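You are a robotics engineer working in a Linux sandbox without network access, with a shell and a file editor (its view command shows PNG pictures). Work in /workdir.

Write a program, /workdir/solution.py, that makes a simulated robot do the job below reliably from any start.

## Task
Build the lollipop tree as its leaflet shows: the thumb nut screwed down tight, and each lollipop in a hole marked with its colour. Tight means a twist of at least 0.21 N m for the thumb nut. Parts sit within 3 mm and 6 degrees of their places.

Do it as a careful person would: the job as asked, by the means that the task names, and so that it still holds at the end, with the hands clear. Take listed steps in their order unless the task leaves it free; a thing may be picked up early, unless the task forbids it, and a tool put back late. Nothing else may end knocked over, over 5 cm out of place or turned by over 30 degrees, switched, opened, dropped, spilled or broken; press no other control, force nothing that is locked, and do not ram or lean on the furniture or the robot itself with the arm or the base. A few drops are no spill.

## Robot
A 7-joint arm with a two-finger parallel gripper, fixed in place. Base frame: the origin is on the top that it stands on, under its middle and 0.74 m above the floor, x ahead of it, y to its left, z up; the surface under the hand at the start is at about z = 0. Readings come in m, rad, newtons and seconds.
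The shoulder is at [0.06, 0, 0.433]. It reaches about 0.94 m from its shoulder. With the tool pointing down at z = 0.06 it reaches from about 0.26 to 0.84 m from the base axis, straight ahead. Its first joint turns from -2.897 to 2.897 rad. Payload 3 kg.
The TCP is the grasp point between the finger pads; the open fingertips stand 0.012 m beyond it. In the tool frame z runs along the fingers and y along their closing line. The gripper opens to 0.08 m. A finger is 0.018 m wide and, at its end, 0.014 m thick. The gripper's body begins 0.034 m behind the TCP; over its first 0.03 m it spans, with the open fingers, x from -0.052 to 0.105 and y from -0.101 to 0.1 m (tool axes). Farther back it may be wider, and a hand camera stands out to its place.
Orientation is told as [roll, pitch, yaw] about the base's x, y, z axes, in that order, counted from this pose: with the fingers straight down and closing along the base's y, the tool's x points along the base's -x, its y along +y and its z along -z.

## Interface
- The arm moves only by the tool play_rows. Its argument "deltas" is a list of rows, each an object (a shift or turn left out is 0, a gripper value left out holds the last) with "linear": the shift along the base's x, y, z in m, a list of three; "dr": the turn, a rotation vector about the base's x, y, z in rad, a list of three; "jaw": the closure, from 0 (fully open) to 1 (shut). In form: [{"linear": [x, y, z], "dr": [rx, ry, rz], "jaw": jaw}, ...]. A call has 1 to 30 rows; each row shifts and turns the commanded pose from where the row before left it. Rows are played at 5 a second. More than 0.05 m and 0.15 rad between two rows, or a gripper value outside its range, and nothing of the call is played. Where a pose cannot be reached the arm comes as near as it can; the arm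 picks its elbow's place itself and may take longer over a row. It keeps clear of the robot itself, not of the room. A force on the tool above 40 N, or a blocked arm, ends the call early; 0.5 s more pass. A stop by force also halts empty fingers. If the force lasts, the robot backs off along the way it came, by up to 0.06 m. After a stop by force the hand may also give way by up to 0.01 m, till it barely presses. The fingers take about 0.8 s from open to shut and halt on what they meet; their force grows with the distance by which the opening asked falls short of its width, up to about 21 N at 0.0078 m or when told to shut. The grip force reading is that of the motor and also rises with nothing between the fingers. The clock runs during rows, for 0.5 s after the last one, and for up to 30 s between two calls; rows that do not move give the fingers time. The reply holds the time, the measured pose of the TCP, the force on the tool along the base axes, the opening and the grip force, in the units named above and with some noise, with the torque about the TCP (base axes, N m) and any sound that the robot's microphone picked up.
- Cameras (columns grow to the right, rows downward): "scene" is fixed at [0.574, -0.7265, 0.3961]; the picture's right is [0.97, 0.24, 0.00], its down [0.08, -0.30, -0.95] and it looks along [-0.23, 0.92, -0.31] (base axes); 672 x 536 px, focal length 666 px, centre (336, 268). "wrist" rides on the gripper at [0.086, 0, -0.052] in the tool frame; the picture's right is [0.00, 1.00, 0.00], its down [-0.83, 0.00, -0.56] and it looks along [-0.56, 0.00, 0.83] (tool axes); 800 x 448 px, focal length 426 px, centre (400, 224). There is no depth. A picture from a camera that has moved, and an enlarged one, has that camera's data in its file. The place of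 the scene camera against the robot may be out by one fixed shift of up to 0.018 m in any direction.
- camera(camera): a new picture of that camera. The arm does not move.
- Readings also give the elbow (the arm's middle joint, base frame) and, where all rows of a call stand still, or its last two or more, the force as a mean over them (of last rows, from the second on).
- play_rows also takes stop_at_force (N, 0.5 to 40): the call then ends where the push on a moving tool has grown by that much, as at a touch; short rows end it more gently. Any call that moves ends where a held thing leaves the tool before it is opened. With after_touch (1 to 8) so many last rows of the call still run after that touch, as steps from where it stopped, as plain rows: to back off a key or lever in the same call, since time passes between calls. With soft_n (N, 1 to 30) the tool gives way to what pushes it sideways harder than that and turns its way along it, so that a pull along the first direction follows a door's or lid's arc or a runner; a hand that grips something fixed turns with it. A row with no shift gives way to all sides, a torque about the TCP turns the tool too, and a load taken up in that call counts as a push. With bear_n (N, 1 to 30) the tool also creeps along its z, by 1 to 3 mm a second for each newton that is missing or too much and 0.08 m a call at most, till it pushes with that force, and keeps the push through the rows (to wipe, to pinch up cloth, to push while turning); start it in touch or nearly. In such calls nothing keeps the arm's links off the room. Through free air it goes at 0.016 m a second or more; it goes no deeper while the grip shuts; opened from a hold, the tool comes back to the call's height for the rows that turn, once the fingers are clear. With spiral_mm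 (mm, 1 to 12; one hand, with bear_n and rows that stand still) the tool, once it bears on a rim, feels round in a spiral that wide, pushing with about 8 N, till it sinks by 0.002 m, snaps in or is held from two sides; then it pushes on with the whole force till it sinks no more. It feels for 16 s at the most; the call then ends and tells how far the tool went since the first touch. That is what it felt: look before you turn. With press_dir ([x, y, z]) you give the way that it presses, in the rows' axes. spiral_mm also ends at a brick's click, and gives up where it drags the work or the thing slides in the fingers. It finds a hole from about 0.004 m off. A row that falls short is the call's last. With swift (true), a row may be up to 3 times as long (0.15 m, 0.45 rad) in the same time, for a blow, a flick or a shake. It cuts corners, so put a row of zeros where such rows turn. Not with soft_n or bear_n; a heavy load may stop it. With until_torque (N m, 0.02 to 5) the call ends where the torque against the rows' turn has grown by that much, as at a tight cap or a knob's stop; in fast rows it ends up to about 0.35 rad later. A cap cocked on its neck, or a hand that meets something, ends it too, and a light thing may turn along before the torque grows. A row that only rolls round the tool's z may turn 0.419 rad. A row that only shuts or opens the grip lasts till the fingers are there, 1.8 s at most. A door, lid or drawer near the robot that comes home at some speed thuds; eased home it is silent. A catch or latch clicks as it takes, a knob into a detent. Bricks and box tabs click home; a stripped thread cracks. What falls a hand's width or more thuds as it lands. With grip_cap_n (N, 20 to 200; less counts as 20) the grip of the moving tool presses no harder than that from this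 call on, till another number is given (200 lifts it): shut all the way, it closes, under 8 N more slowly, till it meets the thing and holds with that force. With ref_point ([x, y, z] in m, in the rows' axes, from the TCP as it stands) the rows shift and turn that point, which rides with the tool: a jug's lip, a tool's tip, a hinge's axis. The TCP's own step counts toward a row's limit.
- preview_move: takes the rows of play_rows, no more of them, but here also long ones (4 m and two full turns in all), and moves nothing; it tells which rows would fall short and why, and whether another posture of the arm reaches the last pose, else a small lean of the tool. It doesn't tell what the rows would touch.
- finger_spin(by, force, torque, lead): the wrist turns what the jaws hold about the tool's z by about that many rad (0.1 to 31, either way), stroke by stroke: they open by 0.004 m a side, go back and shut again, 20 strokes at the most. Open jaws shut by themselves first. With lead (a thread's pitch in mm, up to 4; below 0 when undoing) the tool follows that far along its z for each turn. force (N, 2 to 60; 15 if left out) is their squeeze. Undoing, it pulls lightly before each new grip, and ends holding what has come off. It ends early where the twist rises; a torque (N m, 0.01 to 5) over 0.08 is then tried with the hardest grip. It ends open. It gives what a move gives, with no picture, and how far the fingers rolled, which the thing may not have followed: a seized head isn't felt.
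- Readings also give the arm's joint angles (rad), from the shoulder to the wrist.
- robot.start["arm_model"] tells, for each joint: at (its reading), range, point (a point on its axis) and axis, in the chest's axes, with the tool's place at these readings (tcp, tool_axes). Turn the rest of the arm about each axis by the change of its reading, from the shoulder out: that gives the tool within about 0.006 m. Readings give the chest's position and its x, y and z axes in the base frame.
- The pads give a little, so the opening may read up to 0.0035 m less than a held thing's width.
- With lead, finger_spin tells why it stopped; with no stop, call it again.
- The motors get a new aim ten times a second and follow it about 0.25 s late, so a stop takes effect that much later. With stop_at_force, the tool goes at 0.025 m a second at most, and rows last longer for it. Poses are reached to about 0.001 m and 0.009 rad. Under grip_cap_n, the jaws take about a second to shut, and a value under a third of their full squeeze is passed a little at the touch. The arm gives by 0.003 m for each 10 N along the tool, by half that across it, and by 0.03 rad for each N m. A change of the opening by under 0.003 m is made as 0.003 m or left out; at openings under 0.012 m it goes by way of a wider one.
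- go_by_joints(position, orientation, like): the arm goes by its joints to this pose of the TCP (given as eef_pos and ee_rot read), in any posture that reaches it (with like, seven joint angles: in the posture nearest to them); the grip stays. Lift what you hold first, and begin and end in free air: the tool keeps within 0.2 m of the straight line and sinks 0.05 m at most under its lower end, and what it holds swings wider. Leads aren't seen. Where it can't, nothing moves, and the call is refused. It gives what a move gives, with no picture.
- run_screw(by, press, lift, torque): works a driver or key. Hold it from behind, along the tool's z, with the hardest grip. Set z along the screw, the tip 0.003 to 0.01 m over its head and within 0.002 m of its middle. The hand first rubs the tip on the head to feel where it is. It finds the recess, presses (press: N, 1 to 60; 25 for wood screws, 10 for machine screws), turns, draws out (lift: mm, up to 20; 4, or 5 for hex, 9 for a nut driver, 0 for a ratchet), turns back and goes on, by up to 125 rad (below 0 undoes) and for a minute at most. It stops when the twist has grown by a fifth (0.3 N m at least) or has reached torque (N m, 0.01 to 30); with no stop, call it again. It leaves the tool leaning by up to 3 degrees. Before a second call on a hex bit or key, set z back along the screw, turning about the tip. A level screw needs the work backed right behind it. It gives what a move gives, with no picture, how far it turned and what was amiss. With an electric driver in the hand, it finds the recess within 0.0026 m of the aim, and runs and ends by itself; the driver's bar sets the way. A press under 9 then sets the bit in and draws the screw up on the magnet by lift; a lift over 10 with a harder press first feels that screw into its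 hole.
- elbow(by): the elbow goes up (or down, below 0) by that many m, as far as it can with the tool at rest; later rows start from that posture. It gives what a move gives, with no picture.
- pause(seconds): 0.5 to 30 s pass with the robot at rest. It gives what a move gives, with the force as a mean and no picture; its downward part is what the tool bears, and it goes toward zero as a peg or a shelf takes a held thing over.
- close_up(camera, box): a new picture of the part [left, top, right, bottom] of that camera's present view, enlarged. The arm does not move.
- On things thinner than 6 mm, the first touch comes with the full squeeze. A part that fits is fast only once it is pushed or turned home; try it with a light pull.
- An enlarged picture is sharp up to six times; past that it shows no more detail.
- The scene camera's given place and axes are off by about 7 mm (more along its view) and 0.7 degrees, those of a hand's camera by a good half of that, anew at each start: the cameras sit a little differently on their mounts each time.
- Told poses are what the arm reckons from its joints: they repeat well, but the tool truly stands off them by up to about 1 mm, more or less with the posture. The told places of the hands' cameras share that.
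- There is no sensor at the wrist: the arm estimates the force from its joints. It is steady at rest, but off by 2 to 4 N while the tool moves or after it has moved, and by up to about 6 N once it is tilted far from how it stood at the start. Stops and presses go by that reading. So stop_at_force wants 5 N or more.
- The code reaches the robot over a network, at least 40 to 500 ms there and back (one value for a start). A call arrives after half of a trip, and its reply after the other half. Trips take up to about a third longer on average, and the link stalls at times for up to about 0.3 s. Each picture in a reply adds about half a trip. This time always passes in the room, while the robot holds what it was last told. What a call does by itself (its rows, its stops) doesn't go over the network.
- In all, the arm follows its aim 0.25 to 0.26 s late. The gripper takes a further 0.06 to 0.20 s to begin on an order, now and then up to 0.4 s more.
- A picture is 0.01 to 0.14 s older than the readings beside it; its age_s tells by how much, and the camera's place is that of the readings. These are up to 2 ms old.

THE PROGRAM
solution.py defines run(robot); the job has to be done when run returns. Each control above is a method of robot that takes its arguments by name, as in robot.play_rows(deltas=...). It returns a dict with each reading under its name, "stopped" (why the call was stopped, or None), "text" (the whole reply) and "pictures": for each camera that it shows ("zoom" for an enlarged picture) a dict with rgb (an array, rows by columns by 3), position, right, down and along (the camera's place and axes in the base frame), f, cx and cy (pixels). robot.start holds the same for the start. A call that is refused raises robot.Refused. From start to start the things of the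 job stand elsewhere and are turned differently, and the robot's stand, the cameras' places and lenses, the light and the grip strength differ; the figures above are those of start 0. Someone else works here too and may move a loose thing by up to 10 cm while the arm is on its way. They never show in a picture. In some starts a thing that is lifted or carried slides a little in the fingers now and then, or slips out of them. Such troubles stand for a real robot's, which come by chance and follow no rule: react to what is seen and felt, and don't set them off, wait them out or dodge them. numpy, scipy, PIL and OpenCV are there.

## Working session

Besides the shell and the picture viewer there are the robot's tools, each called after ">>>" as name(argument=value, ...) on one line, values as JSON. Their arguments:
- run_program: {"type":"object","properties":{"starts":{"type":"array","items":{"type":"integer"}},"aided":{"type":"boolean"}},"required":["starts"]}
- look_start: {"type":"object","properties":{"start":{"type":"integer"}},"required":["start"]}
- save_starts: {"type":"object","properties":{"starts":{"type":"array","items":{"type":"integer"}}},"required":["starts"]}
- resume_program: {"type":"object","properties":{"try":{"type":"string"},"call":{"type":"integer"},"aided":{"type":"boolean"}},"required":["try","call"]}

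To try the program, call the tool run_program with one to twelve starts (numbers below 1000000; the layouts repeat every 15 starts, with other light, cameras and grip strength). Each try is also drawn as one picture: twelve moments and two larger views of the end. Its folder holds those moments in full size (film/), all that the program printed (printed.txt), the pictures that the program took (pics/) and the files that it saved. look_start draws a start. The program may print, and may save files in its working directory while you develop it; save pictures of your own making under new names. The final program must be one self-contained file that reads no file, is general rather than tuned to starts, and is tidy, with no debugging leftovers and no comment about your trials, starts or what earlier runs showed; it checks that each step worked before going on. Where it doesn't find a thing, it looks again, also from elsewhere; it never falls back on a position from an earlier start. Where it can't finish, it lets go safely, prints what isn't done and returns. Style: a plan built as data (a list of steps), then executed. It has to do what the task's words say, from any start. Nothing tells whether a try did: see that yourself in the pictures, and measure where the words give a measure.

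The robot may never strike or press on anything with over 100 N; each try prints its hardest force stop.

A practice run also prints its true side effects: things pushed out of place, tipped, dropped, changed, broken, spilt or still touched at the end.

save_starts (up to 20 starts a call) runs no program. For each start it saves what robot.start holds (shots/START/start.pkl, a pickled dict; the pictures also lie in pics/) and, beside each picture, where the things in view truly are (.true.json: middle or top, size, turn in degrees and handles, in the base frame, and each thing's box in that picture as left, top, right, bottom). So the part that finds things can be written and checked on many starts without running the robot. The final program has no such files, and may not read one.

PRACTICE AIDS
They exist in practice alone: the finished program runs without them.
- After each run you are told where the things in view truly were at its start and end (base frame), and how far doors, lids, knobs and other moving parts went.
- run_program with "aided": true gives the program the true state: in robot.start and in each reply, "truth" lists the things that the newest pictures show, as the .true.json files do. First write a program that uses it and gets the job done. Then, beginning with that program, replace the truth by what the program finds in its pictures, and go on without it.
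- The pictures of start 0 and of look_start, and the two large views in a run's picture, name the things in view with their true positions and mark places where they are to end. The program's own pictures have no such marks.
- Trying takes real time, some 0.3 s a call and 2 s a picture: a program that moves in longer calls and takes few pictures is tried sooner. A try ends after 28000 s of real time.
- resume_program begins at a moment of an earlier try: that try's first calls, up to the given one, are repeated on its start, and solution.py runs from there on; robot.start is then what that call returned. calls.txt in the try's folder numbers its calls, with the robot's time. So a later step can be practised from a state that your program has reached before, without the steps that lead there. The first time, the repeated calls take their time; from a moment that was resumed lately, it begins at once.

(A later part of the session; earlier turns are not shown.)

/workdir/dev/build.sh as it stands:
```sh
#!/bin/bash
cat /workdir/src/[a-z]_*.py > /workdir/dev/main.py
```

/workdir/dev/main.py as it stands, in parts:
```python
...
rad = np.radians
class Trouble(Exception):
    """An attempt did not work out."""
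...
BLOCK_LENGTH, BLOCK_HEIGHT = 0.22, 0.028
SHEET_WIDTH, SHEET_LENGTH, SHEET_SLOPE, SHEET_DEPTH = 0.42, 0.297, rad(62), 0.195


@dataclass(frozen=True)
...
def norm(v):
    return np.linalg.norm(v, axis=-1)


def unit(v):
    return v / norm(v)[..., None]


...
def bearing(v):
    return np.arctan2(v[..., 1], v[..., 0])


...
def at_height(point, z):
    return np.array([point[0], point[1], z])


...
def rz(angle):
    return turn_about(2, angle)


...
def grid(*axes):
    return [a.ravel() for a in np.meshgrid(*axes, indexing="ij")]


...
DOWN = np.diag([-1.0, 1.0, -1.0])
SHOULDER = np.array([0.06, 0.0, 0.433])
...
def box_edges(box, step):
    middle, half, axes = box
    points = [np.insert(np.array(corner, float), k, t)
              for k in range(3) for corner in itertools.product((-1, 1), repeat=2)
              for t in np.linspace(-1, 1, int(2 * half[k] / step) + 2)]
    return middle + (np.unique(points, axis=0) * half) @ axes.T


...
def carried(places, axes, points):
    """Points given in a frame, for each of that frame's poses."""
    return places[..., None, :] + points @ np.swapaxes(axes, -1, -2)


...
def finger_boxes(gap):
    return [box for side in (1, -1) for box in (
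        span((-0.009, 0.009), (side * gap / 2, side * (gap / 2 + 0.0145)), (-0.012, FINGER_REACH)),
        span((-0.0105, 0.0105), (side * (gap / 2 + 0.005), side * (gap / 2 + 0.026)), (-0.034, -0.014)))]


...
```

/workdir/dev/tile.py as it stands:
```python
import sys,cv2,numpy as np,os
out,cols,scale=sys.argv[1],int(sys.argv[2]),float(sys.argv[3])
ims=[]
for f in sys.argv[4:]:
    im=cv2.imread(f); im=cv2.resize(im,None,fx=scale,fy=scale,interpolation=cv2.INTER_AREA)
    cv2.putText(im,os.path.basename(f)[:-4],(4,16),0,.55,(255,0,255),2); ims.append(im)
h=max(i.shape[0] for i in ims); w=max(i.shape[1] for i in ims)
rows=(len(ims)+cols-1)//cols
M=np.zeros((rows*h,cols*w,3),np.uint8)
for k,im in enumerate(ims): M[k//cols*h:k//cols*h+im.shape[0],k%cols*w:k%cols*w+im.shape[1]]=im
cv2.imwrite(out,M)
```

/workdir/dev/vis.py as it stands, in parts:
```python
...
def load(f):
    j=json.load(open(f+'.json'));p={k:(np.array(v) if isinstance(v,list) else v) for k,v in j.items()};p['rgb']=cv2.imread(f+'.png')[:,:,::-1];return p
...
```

```bash
cd /workdir; python3 - <<'E'
import pickle
L=pickle.load(open('runs/010_start1/log.pkl','rb'))
for n,k,r in L[1:]: print(n,{a:b for a,b in k.items() if a!='deltas'},r['text'].replace('\n',' | '))
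L=pickle.load(open('runs/010_start6/log.pkl','rb'))
import numpy as np
for n,k,r in L[1:]: 
    if n=='go_by_joints':print(np.round(k['like'],2),r if isinstance(r,str) else r['joint angles'])
E
python3 dev/tile.py dev/t.png 4 .6 runs/010_start{0,2,4,6,7}/pics/0{0[1-9],[1-9]?}_wrist.png
```

```text
play_rows {} clock: 1.7 | eef_pos: [0.3846, -0.0578, 0.5207] | ee_rot: [0.0, -0.004, -0.002] | ft_force: [0.0, 1.0, 0.6] | moment: [-0.23, -0.03, -0.03] | finger_gap: 0.08 | grip_force: 0.1 | joint angles: [-0.07, -0.742, -0.082, 2.508, -0.056, 1.368, -0.117] | elbow: [-0.0929, 0.004, 0.722] | joints allow a turn about the tool's z of: [3.316, -4.538] | chest position: [0.0, -0.0, 0.4329] | chest axes: [[1.0, 0.0, 0.0], [0.0, 1.0, 0.0], [0.0, 0.0, 1.0]]
go_by_joints {'position': [0.395900134199012, 0.0016554847086540647, 0.438515747559697], 'like': [-0.6294908496226176, -0.38688693432421206, 0.2576602339738837, 2.4763082230510505, 0.6453110164413798, 1.6465309129510577, 0.5846512194382626], 'orientation': [0.08301293598778436, 0.7868673791167642, -1.1247010288143686]} clock: 4.0 | eef_pos: [0.3956, 0.002, 0.4385] | ee_rot: [0.084, 0.787, -1.126] | ft_force: [2.3, -0.7, 0.0] | moment: [-0.12, 0.1, 0.11] | finger_gap: 0.08 | grip_force: 0.1 | joint angles: [-0.634, -0.389, 0.262, 2.478, 0.648, 1.646, 0.585] | elbow: [0.0351, 0.044, 0.7562] | chest position: [0.0, -0.0, 0.4329] | chest axes: [[1.0, 0.0, 0.0001], [0.0, 1.0, -0.0001], [-0.0001, 0.0001, 1.0]]
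go_by_joints {'position': [0.3099746060153213, -0.13743224978264162, 0.44249292511748145], 'like': [-1.4603411223640037, -1.1357526377341811, 0.9076658738693848, 2.605176916245309, 0.4093160731067109, 1.5688550312240856, 1.3586983988547874], 'orientation': [-0.1646509626435375, -0.3625117965676805, -2.3573705944838954]} clock: 7.5 | eef_pos: [0.3125, -0.1345, 0.4427] | ee_rot: [-0.173, -0.332, -2.339] | ft_force: [1.6, -0.1, -1.5] | moment: [-0.07, 0.22, 0.03] | finger_gap: 0.08 | grip_force: 0.1 | joint angles: [-1.391, -1.061, 0.86, 2.609, 0.372, 1.543, 1.405] | elbow: [0.077, 0.257, 0.634] | the upper arm leant on something, up to 66 N | chest position: [0.0, -0.0, 0.4329] | chest axes: [[1.0, 0.0, 0.0], [0.0, 1.0, 0.0], [0.0, 0.0, 1.0]] | hardest press of base, trunk or arm so far: 62 N | stops so far: 1 | stopped: the arm was blocked (upper arm on something outside); the commanded pose is now the measured one
[-1.   -0.08 -0.28  2.22 -0.17  1.81 -2.26] [-1.045, -0.082, -0.239, 2.218, -0.169, 1.81, -2.264]
[-0.06 -0.95 -0.66  2.74 -0.97  2.04 -2.93] [-0.08, -0.941, -0.644, 2.744, -0.972, 2.03, -2.937]
[-0.15 -1.4  -0.77  2.49 -0.81  1.73 -3.09] [-0.169, -1.382, -0.768, 2.496, -0.794, 1.709, -3.107]
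[ 0.05 -0.83 -0.37  2.72  0.25  2.32 -2.32] [0.077, -0.836, -0.386, 2.717, 0.251, 2.313, -2.293]
[ 0.27 -0.27  0.04  2.94  1.3   2.93 -1.52] it found no way there; nothing moved
[ 0.17 -0.55 -0.17  2.83  0.77  2.62 -1.91] [0.159, -0.553, -0.159, 2.82, 0.77, 2.625, -1.92]
[ 0.27 -0.27  0.04  2.94  1.3   2.93 -1.52] it found no way there; nothing moved
[ 0.21 -0.41 -0.06  2.88  1.03  2.78 -1.72] [0.208, -0.412, -0.056, 2.876, 1.028, 2.779, -1.731]
[ 0.27 -0.27  0.04  2.94  1.3   2.93 -1.52] [0.264, -0.276, 0.038, 2.934, 1.295, 2.925, -1.522]
[-0.76 -0.48  0.13  2.69  0.76  2.21 -0.47] [-0.785, -0.478, 0.154, 2.683, 0.757, 2.217, -0.48]
[-1.79 -0.68  0.22  2.44  0.22  1.49  0.58] [-1.728, -0.674, 0.18, 2.436, 0.195, 1.489, 0.607]
[-1.41 -0.66  0.02  2.44 -0.08  1.47 -0.73] [-1.415, -0.665, 0.024, 2.445, -0.08, 1.463, -0.731]
[-1.49 -0.74  0.08  2.51 -0.04  1.37 -1.56] [-1.424, -0.733, 0.03, 2.506, -0.072, 1.375, -1.527]
[-1.57 -0.81  0.14  2.57  0.01  1.27 -2.38] [-1.487, -0.805, 0.077, 2.571, -0.044, 1.278, -2.335]
```

View /workdir/dev/t.png

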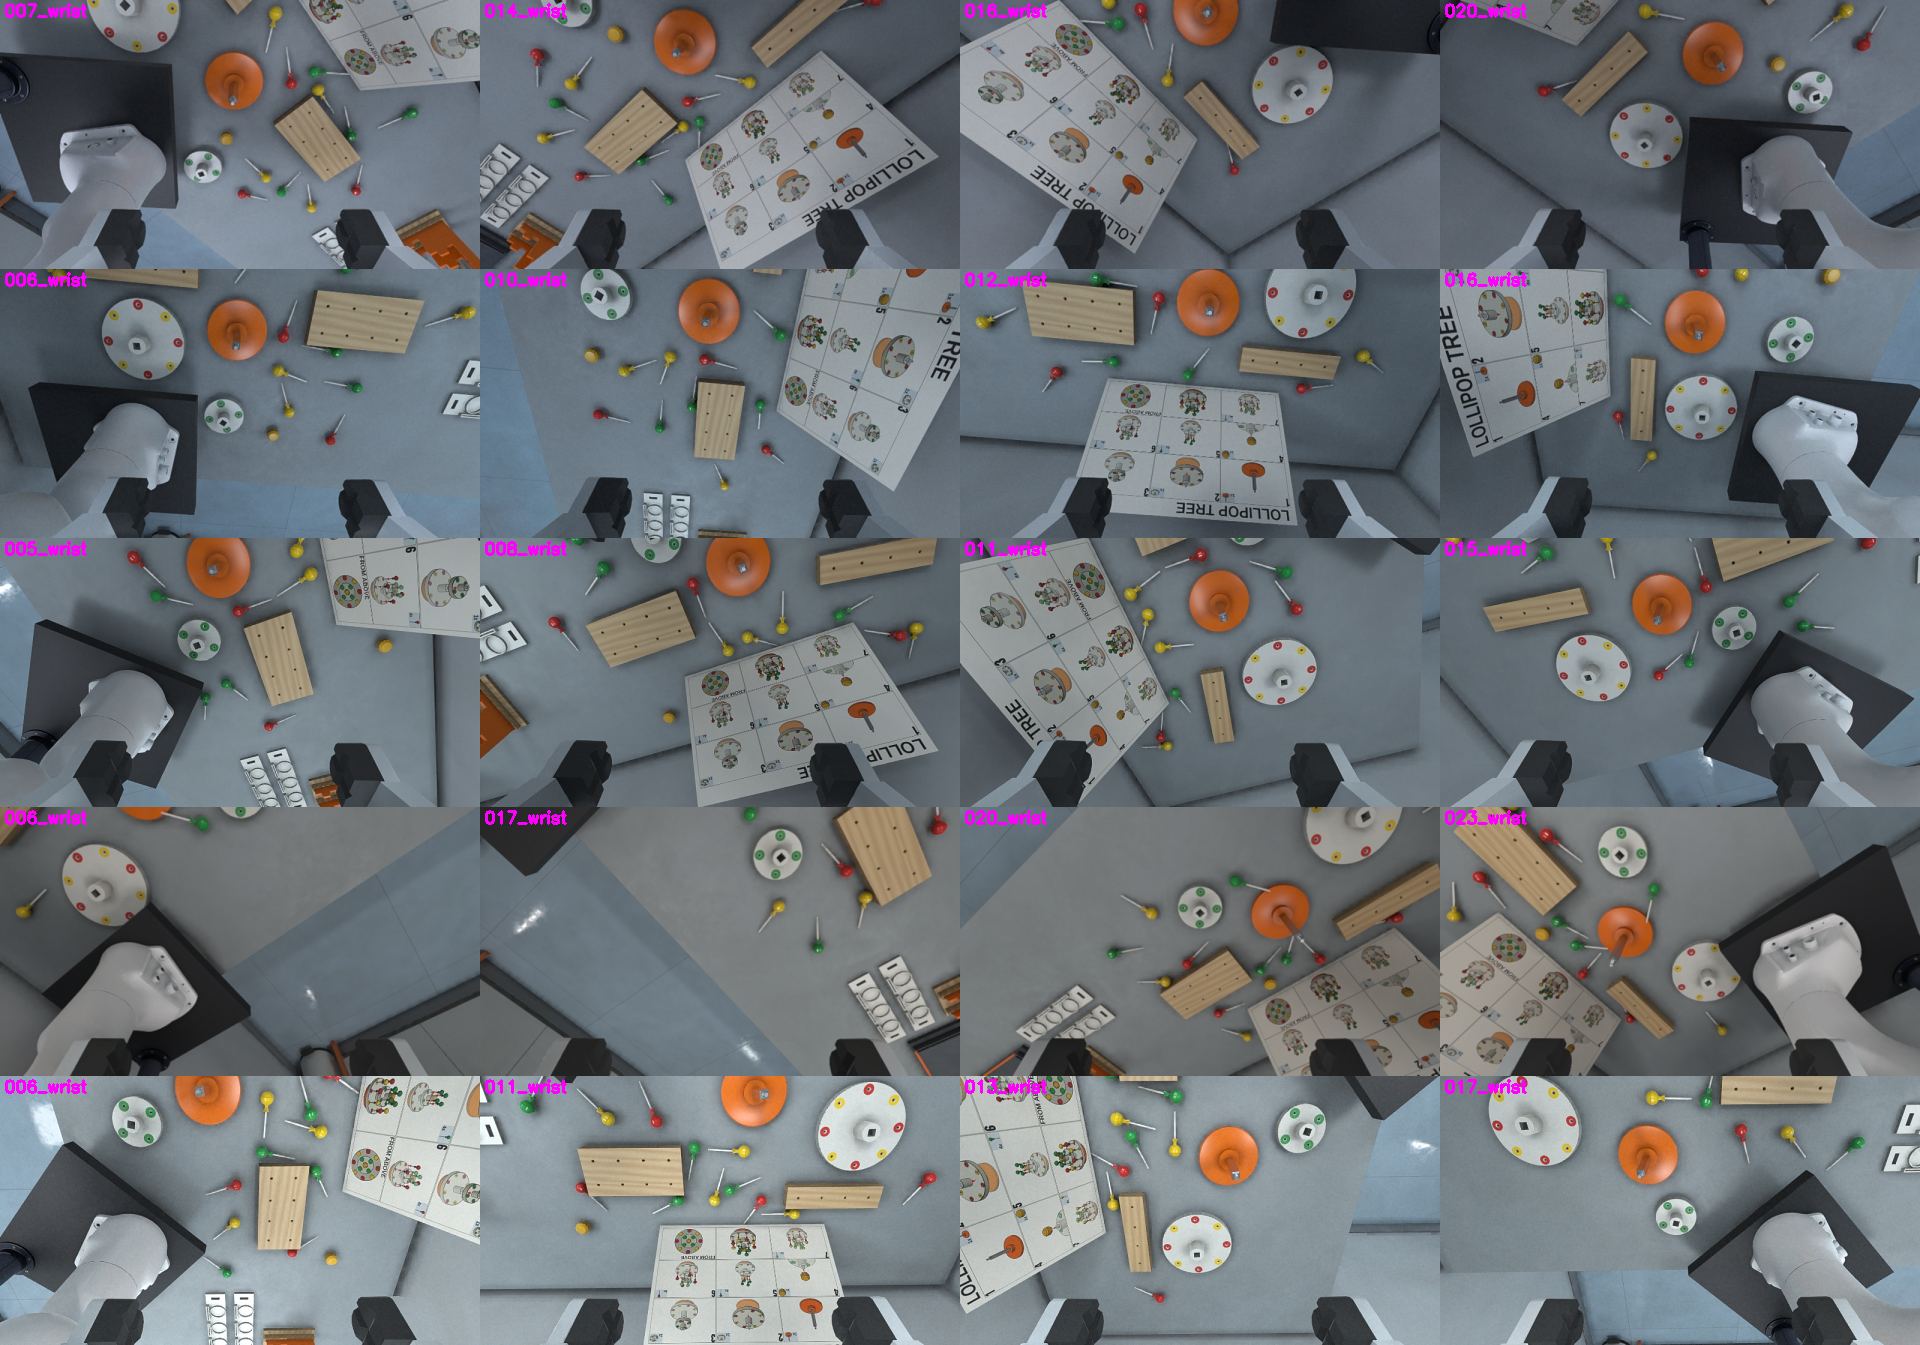

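```bash
cd /workdir; cat > src/d_sight.py <<'E'
# ---------------------------------------------------------------- pictures

HUES = {"red": (-22, 11, 0.42), "orange": (11, 30, 0.58), "yellow": (33, 66, 0.5),
        "green": (95, 170, 0.3), "wood": (20, 48, 0.17)}


def lookup(image, pixels):
    """Bilinear samples of an image at pixel positions of any shape; zero outside."""
    flat = np.float32(np.reshape(pixels, (-1, 2))) - 0.5
    padded = np.resize(flat, (len(flat) // 1024 + 1, 1024, 2))
    values = cv2.remap(image, padded, None, cv2.INTER_LINEAR).reshape(-1, *image.shape[2:])
    return values[:len(flat)].reshape(np.shape(pixels)[:-1] + image.shape[2:])


class Camera:
    """The wrist camera's small errors of mounting and of colour."""

    def __init__(self):
        self.shift, self.turn, self.balance = np.zeros(3), np.eye(3), np.ones(3, np.float32)

    def balance_on(self, pictures):
        pixels = np.vstack([p["rgb"][::7, ::7].reshape(-1, 3) for p in pictures]) + 1.0
        pixels = pixels[pixels.min(1) > 0.7 * pixels.max(1)]
        self.balance = np.float32(np.median(pixels.mean(1, keepdims=True) / pixels, 0))


class View:
    """One picture of the wrist camera, with the hand's pose when it was taken."""

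    def __init__(self, camera, picture, hand, gap):
        self.camera, self.hand, self.gap = camera, hand, gap
        self.told = (np.array(picture["position"]),
                     np.column_stack([picture["right"], picture["down"], picture["along"]]))
        self.focal, self.centre = picture["f"], np.array([picture["cx"], picture["cy"]])
        self.rgb = picture["rgb"]
        self.size = np.array(self.rgb.shape[1::-1])
        self.layers = {}

    @property
    def eye(self):
        return self.told[0] + self.told[1] @ self.camera.shift

    @property
    def axes(self):
        return self.told[1] @ self.camera.turn

    def depth(self, points):
        return (points - self.eye) @ self.axes[:, 2]

    def project(self, points):
        local = (points - self.eye) @ self.axes
        return self.centre + self.focal * local[..., :2] / np.maximum(local[..., 2:], 0.005)

    def ray(self, pixels):
        local = (pixels - self.centre) / self.focal
        return unit(np.concatenate([local, np.ones_like(local[..., :1])], -1) @ self.axes.T)

    def on_level(self, pixels, z):
        ray = self.ray(pixels)
        return self.eye + ray * ((z - self.eye[2]) / np.minimum(ray[..., 2], -0.05))[..., None]

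    def layer(self, name):
        if name not in self.layers:
            self.layers[name] = np.float32(self.make_layer(name))
        return self.layers[name]

    def make_layer(self, name):
        if name == "colour":
            return cv2.GaussianBlur(self.rgb * self.camera.balance / 255, None, 0.6)
        if name == "grey":
            return self.layer("colour").mean(2)
        if name == "chroma":
            return self.layer("colour") - self.layer("grey")[..., None]
        if name == "hsv":
            return cv2.cvtColor(self.layer("colour"), cv2.COLOR_RGB2HSV)
        if name == "open":
            return self.past_fingers()
        if name == "streaks":
            return self.streaks()
        low, high, least = HUES[name]
        hue, saturation, value = np.moveaxis(self.layer("hsv"), 2, 0)
        mask = ((hue - low) % 360 < high - low) & (saturation > least) & (saturation * value > 0.035)
        return mask & (saturation < 0.56) if name == "wood" else mask

    def past_fingers(self):
        mask = np.ones(self.rgb.shape[:2], np.uint8)
        for middle, half, axes in finger_boxes(self.gap):
            corners = carried(*self.hand, box_edges((middle, half + 0.001, axes), 1.0))
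            cv2.fillConvexPoly(mask, cv2.convexHull(np.int32(self.project(corners))), 0)
        return mask

    def segments(self, least):
        found = cv2.createLineSegmentDetector().detect(np.uint8(np.clip(self.layer("grey") * 300, 0, 255)))[0]
        ends = np.zeros((0, 2, 2)) if found is None else found.reshape(-1, 2, 2) + 0.5
        return ends[(norm(ends[:, 1] - ends[:, 0]) > least) & (lookup(self.layer("open"), ends.mean(1)) > 0.5)]

    def streaks(self):
        """Straight edges and lines, as the cosine and sine of twice their direction."""
        image = np.zeros(self.rgb.shape[:2] + (2,), np.float32)
        for a, b in self.segments(14):
            angle = 2 * bearing(b - a)
            cv2.line(image, np.int32(16 * a - 8), np.int32(16 * b - 8), (np.cos(angle), np.sin(angle)), 1, 8, 4)
        return image


# ---------------------------------------------------------------- the leaflet

def sheet_point(across, up):
    return np.stack(np.broadcast_arrays(across, up * np.cos(SHEET_SLOPE), up * np.sin(SHEET_SLOPE)), -1)


def find_leaflet(views):
    """Place of the middle of the leaflet's lower edge and its heading, from its outline and printed grid."""
    rows, columns_ = np.array(SHEET_ROWS), np.array(SHEET_COLUMNS)
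    level = sheet_point(*grid(np.linspace(-0.19, 0.19, 12), rows))
    rising = sheet_point(*grid(columns_, np.linspace(0.02, 0.26, 9)))
    points = np.vstack([level, rising])
    further = np.vstack([level + sheet_point(0.01, 0), rising + sheet_point(0, 0.01)])

    def score(poses, blurred):
        places, axes, total = poses * (1, 1, 0), rz(poses[:, 2]), 0
        for view, streaks in blurred:
            pixels = view.project(carried(places, axes, points))
            angle = 2 * bearing(view.project(carried(places, axes, further)) - pixels)
            found = lookup(streaks, pixels)
            total = total + np.tanh(found[..., 0] * np.cos(angle) + found[..., 1] * np.sin(angle)).sum(1)
        return total

    def blur(width):
        return [(v, cv2.GaussianBlur(v.layer("streaks"), None, width) * 2.5 * width) for v in views]

    coarse, fine, starts = blur(4.0), blur(1.5), []
    for view, streaks in coarse:
        ends = view.segments(45)
        ends = ends[np.argsort(-norm(ends[:, 1] - ends[:, 0]))[:25]]
        if len(ends):
            k, up, across = grid(np.arange(len(ends)), rows, np.arange(-0.19, 0.2, 0.012))
            a, b = (view.on_level(ends[k, end], up * np.sin(SHEET_SLOPE)) for end in (0, 1))
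            yaw = bearing(b - a) + np.pi * (np.cross(b - a, a - SHOULDER)[:, 2] < 0)
            poses = (a + b) / 2 - (rz(yaw) @ sheet_point(across, up)[..., None])[..., 0]
            poses[:, 2] = yaw
            starts.append(poses[np.argsort(-score(poses, [(view, streaks)]))[:60]])
    if not starts:
        raise Trouble("the leaflet is not in view")
    poses = np.vstack(starts)
    steps = np.column_stack(grid(*[(-1, 0, 1)] * 3)) * (1, 1, 4)
    for keep, size, blurred in ((12, 0.004, coarse), (4, 0.002, coarse), (2, 0.001, fine), (1, 0.0004, fine)):
        poses = poses[np.argsort(-score(poses, blurred))[:keep]]
        for _ in range(5):
            trials = poses[:, None] + size * steps
            best = score(trials.reshape(-1, 3), blurred).reshape(len(poses), -1).argmax(1)
            poses = trials[np.arange(len(poses)), best]
    if score(poses, fine)[0] < 45:
        raise Trouble("the leaflet is not in view")
    find_leaflet.score = score(poses, fine)[0]
    return at_height(poses[0], 0.0), poses[0, 2]


E
python3 - <<'E'
s=open('/workdir/src/a_head.py').read()
s=s.replace("rad(62), 0.195\n","rad(62), 0.195\nSHEET_ROWS, SHEET_COLUMNS = (0.0, 0.008, 0.094, 0.181, 0.268, 0.297), (-0.21, -0.2, -0.067, 0.067, 0.2, 0.21)\n")
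open('/workdir/src/a_head.py','w').write(s)
E
bash dev/build.sh
cat > dev/off.py <<'E'
import sys; sys.path.insert(0,'/workdir/dev')
from main import *
import pickle,glob,time
np.set_printoptions(precision=4,suppress=True,linewidth=200)
def load_views(run,cam=None):
    L=pickle.load(open(glob.glob(f'/workdir/runs/{run}')[0]+'/log.pkl','rb'));cam=cam or Camera();V=[];P=[]
    for i,e in enumerate(L):
        n,k,r=e[:3]
        if not isinstance(r,dict):continue
        if 'eef_pos' in r: st=r
        elif len(e)>3: st=e[3]
        for c,p in (r.get('pictures') or {}).items():
            if c=='wrist' or (c=='zoom' and k.get('camera')=='wrist'):
                hand=np.array(st['eef_pos']),Rotation.from_euler('xyz',st['ee_rot']).as_matrix()@DOWN
                v=View(cam,p,hand,st['finger_gap']);v.kind=c;v.truth=r.get('truth');v.n=i;v.q=np.array(st['joint angles']);V.append(v);P.append(p)
    cam.balance_on(P[:6])
    return cam,V
def draw(v,pts,col=(255,0,255),im=None,r=1):
    im=v.rgb[:,:,::-1].copy() if im is None else im
    for p in v.project(np.reshape(pts,(-1,3))):
        if abs(p).max()<5000: cv2.circle(im,(int(p[0]*16-8),int(p[1]*16-8)),r*16,col,-1,cv2.LINE_AA,4)
    return im
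def sheet(ims,cols,out='/workdir/dev/t.png',scale=1):
    ims=[cv2.resize(i,None,fx=scale,fy=scale,interpolation=cv2.INTER_AREA) for i in ims]
    ims+= [ims[0]*0]*(-len(ims)%cols)
    cv2.imwrite(out,np.vstack([np.hstack(ims[i:i+cols]) for i in range(0,len(ims),cols)]))
E
cat > /tmp/a.py <<'E'
import sys; sys.path.insert(0,'/workdir/dev')
from off import *
ims=[]
for s in range(8):
    cam,V=load_views(f'010_start{s}');t=time.time()
    try:p,y=find_leaflet(V)
    except Trouble as e: print(s,e);continue
    print(s,len(V),p,np.degrees(y),find_leaflet.score,time.time()-t,cam.balance, 'robot in leaflet frame',(-p)@rz(y))
    pts=np.vstack([sheet_point(*grid(np.linspace(-.21,.21,30),np.array(SHEET_ROWS))),sheet_point(*grid(np.array(SHEET_COLUMNS),np.linspace(0,.297,20)))])
    walls=np.vstack([np.c_[np.linspace(-.6,.9,60),np.full(60,.207),np.zeros(60)],np.c_[np.full(40,-.596),np.linspace(-.6,.2,40),np.zeros(40)]])
    if s in (0,4,6):
      for v in V[2:5]: ims.append(draw(v,carried(p,rz(y),walls),(0,255,255),draw(v,carried(p,rz(y),pts))))
sheet(ims,3,scale=.8)
E
python3 /tmp/a.py
```

```text
Traceback (most recent call last):
  File "/tmp/a.py", line 6, in <module>
    try:p,y=find_leaflet(V)
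            ~~~~~~~~~~~~^^^
  File "/workdir/dev/main.py", line 690, in find_leaflet
    coarse, fine, starts = blur(4.0), blur(1.5), []
                           ~~~~^^^^^
  File "/workdir/dev/main.py", line 688, in blur
    return [(v, cv2.GaussianBlur(v.layer("streaks"), None, width) * 2.5 * width) for v in views]
                                 ~~~~~~~^^^^^^^^^^^
  File "/workdir/dev/main.py", line 622, in layer
    self.layers[name] = np.float32(self.make_layer(name))
                                   ~~~~~~~~~~~~~~~^^^^^^
  File "/workdir/dev/main.py", line 637, in make_layer
    return self.streaks()
           ~~~~~~~~~~~~^^
  File "/workdir/dev/main.py", line 660, in streaks
    cv2.line(image, np.int32(16 * a - 8), np.int32(16 * b - 8), (np.cos(angle), np.sin(angle)), 1, 8, 4)
    ~~~~~~~~^^^^^^^^^^^^^^^^^^^^^^^^^^^^^^^^^^^^^^^^^^^^^^^^^^^^^^^^^^^^^^^^^^^^^^^^^^^^^^^^^^^^^^^^^^^^
cv2.error: OpenCV(4.12.0) :-1: error: (-5:Bad argument) in function 'line'
> Overload resolution failed:
>  - Scalar value for argument 'color' is not numeric
>  - Scalar value for argument 'color' is not numeric
```

View /workdir/dev/t.png

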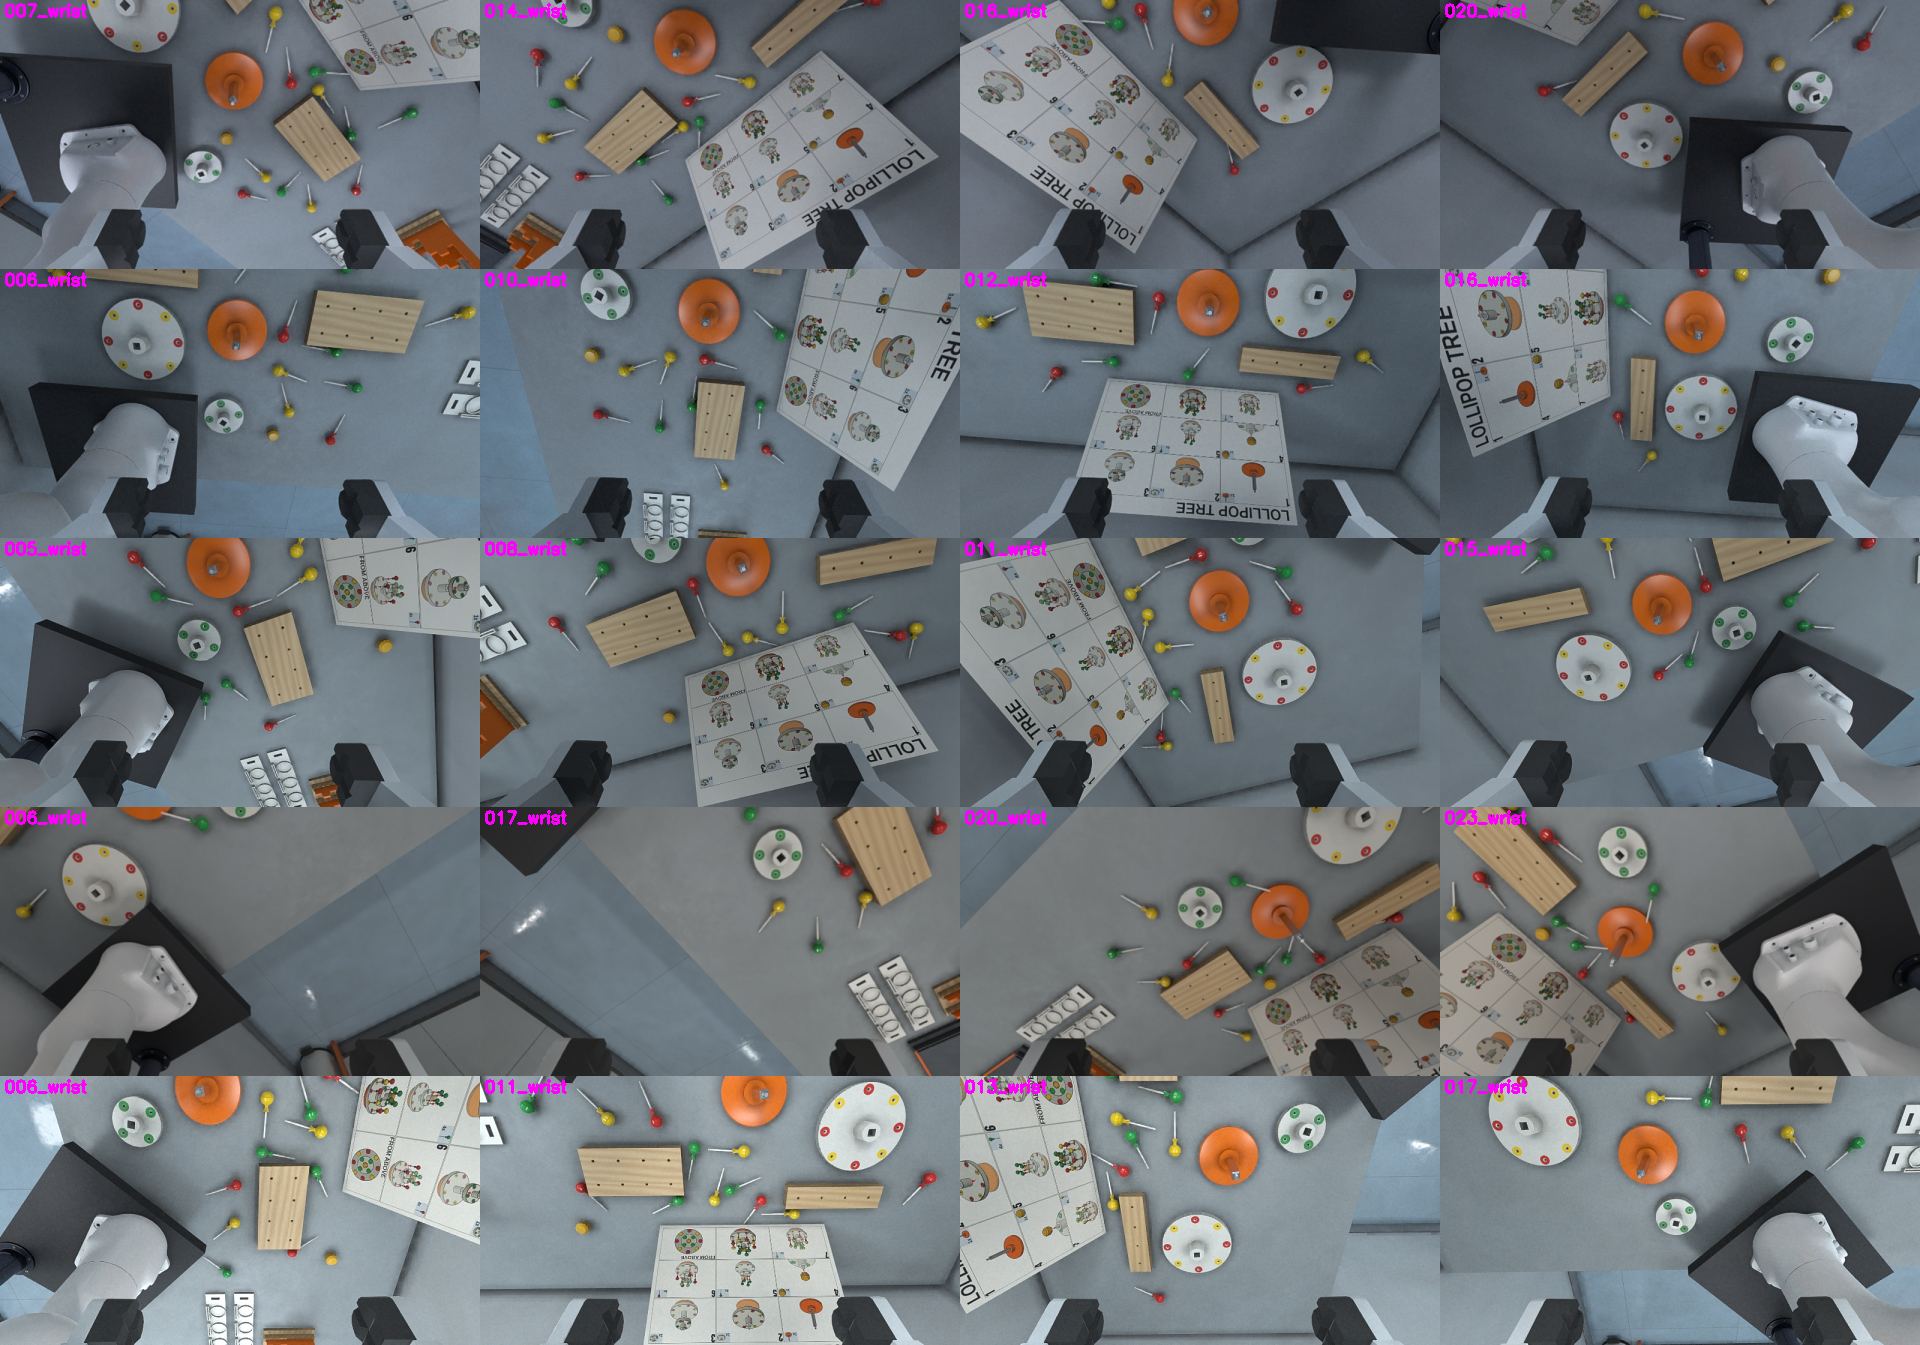

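```bash
cd /workdir; sed -i 's/            angle = 2 \* bearing(b - a)/            angle = 2 * float(bearing(b - a))/' src/d_sight.py; bash dev/build.sh; python3 /tmp/a.py
```

```text
0 5 [0.4219 0.3186 0.    ] 315.1119018526578 182.52806394028886 1.755368709564209 [1.0893 1.0043 0.9188] robot in leaflet frame [-0.0741 -0.5234  0.    ]
1 the leaflet is not in view
2 5 [ 0.4772 -0.2184  0.    ] -90.30558511161887 150.03870727298792 1.609978437423706 [1.117  0.9915 0.9105] robot in leaflet frame [-0.2159 -0.4784  0.    ]
3 5 [0.5666 0.1762 0.    ] -44.727089055549236 84.09338066655455 1.6130335330963135 [1.0705 0.9812 0.9549] robot in leaflet frame [-0.2786 -0.524   0.    ]
4 5 [ 0.5318 -0.2123  0.    ] 224.0846299748971 146.7080646226749 1.6100645065307617 [1.0891 0.989  0.9327] robot in leaflet frame [ 0.2343 -0.5225  0.    ]
5 5 [0.5602 0.1117 0.    ] 314.293347304067 100.38337255963047 1.5053391456604004 [1.0331 0.9972 0.9714] robot in leaflet frame [-0.3113 -0.479   0.    ]
6 5 [ 0.5337 -0.271   0.    ] -89.63050599009742 65.56912713068189 1.228010654449463 [1.0224 0.9923 0.9851] robot in leaflet frame [-0.2744 -0.5319  0.    ]
7 5 [ 0.6076 -0.1414  0.    ] 224.84857015553845 138.73234635899905 1.6017861366271973 [1.0672 0.9861 0.9527] robot in leaflet frame [ 0.331  -0.5287  0.    ]
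```

View /workdir/dev/t.png

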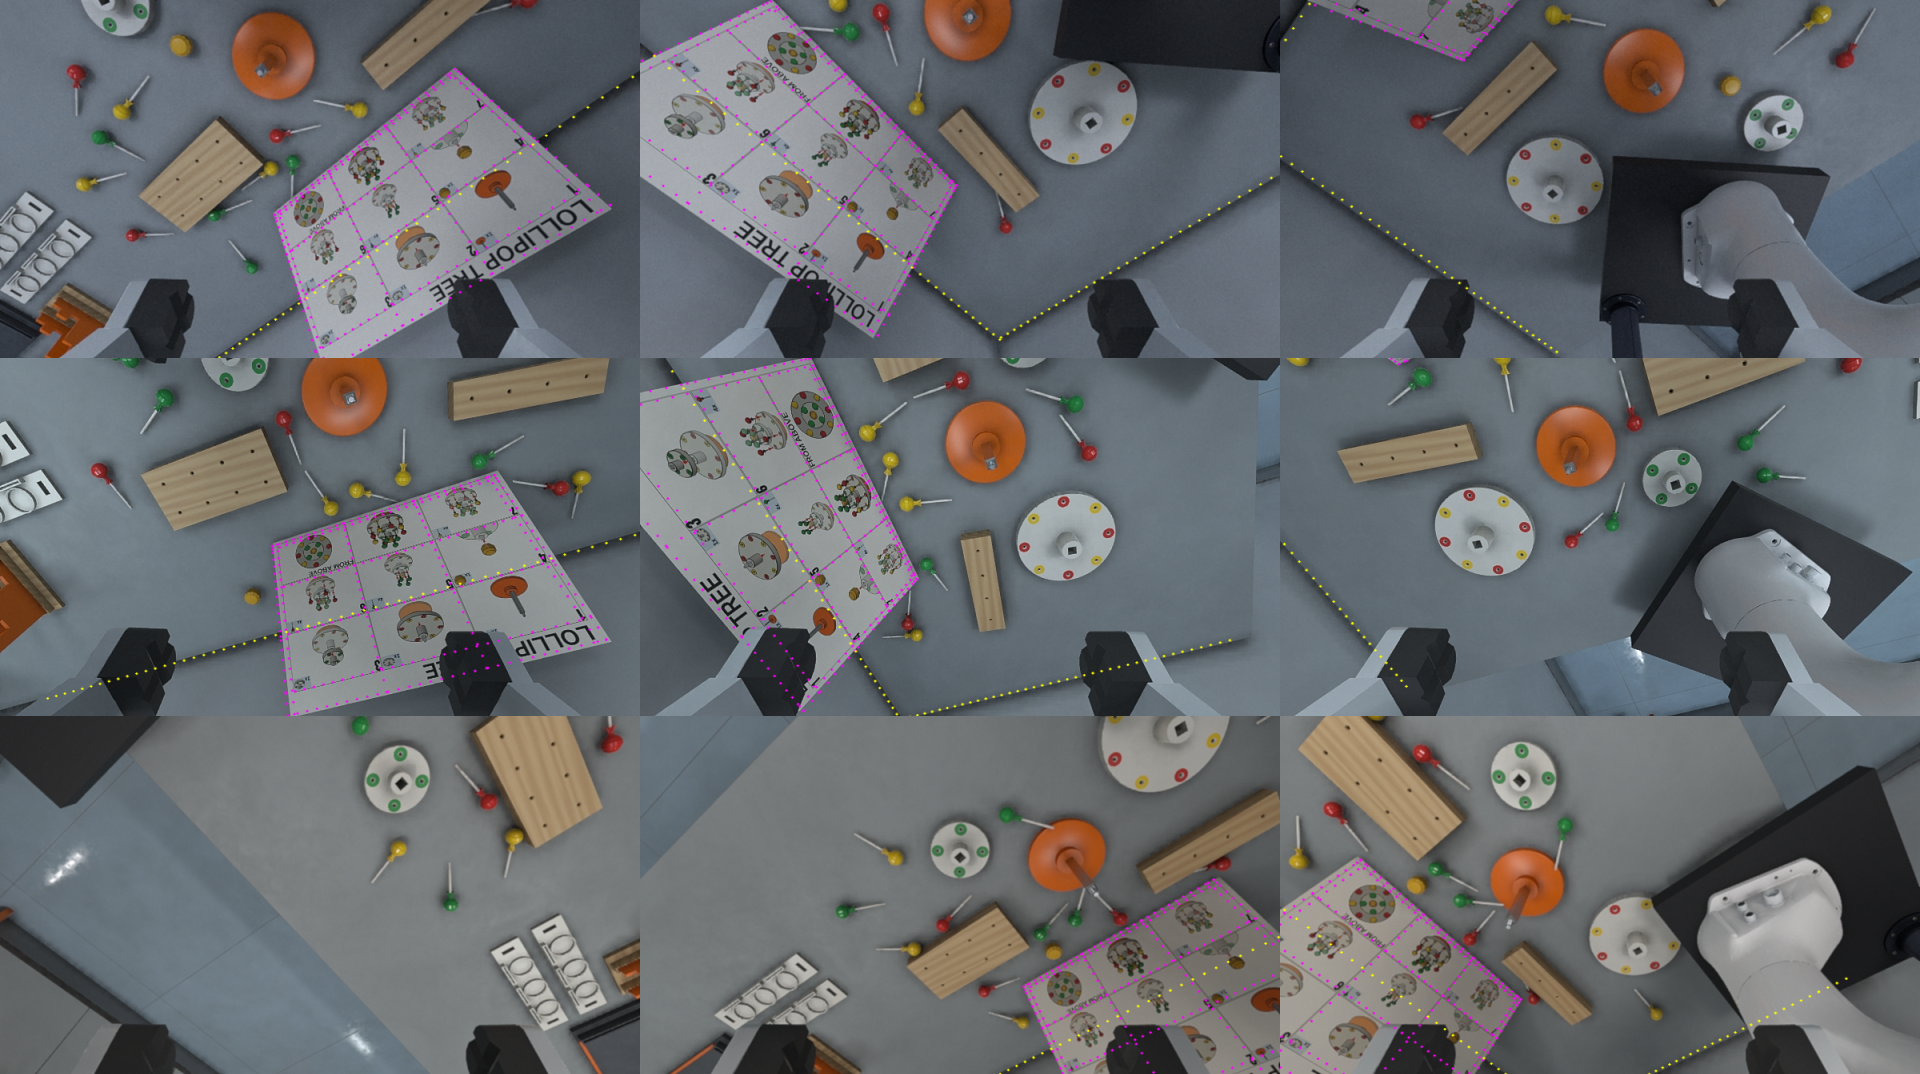

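```bash
cd /workdir; python3 dev/tile.py dev/t.png 3 .8 runs/009_start8/pics/{084_wrist,090_wrist,096_wrist,097_zoom,099_wrist,102_wrist,144_wrist,150_wrist,151_zoom}.png
```

```text
(no output)
```

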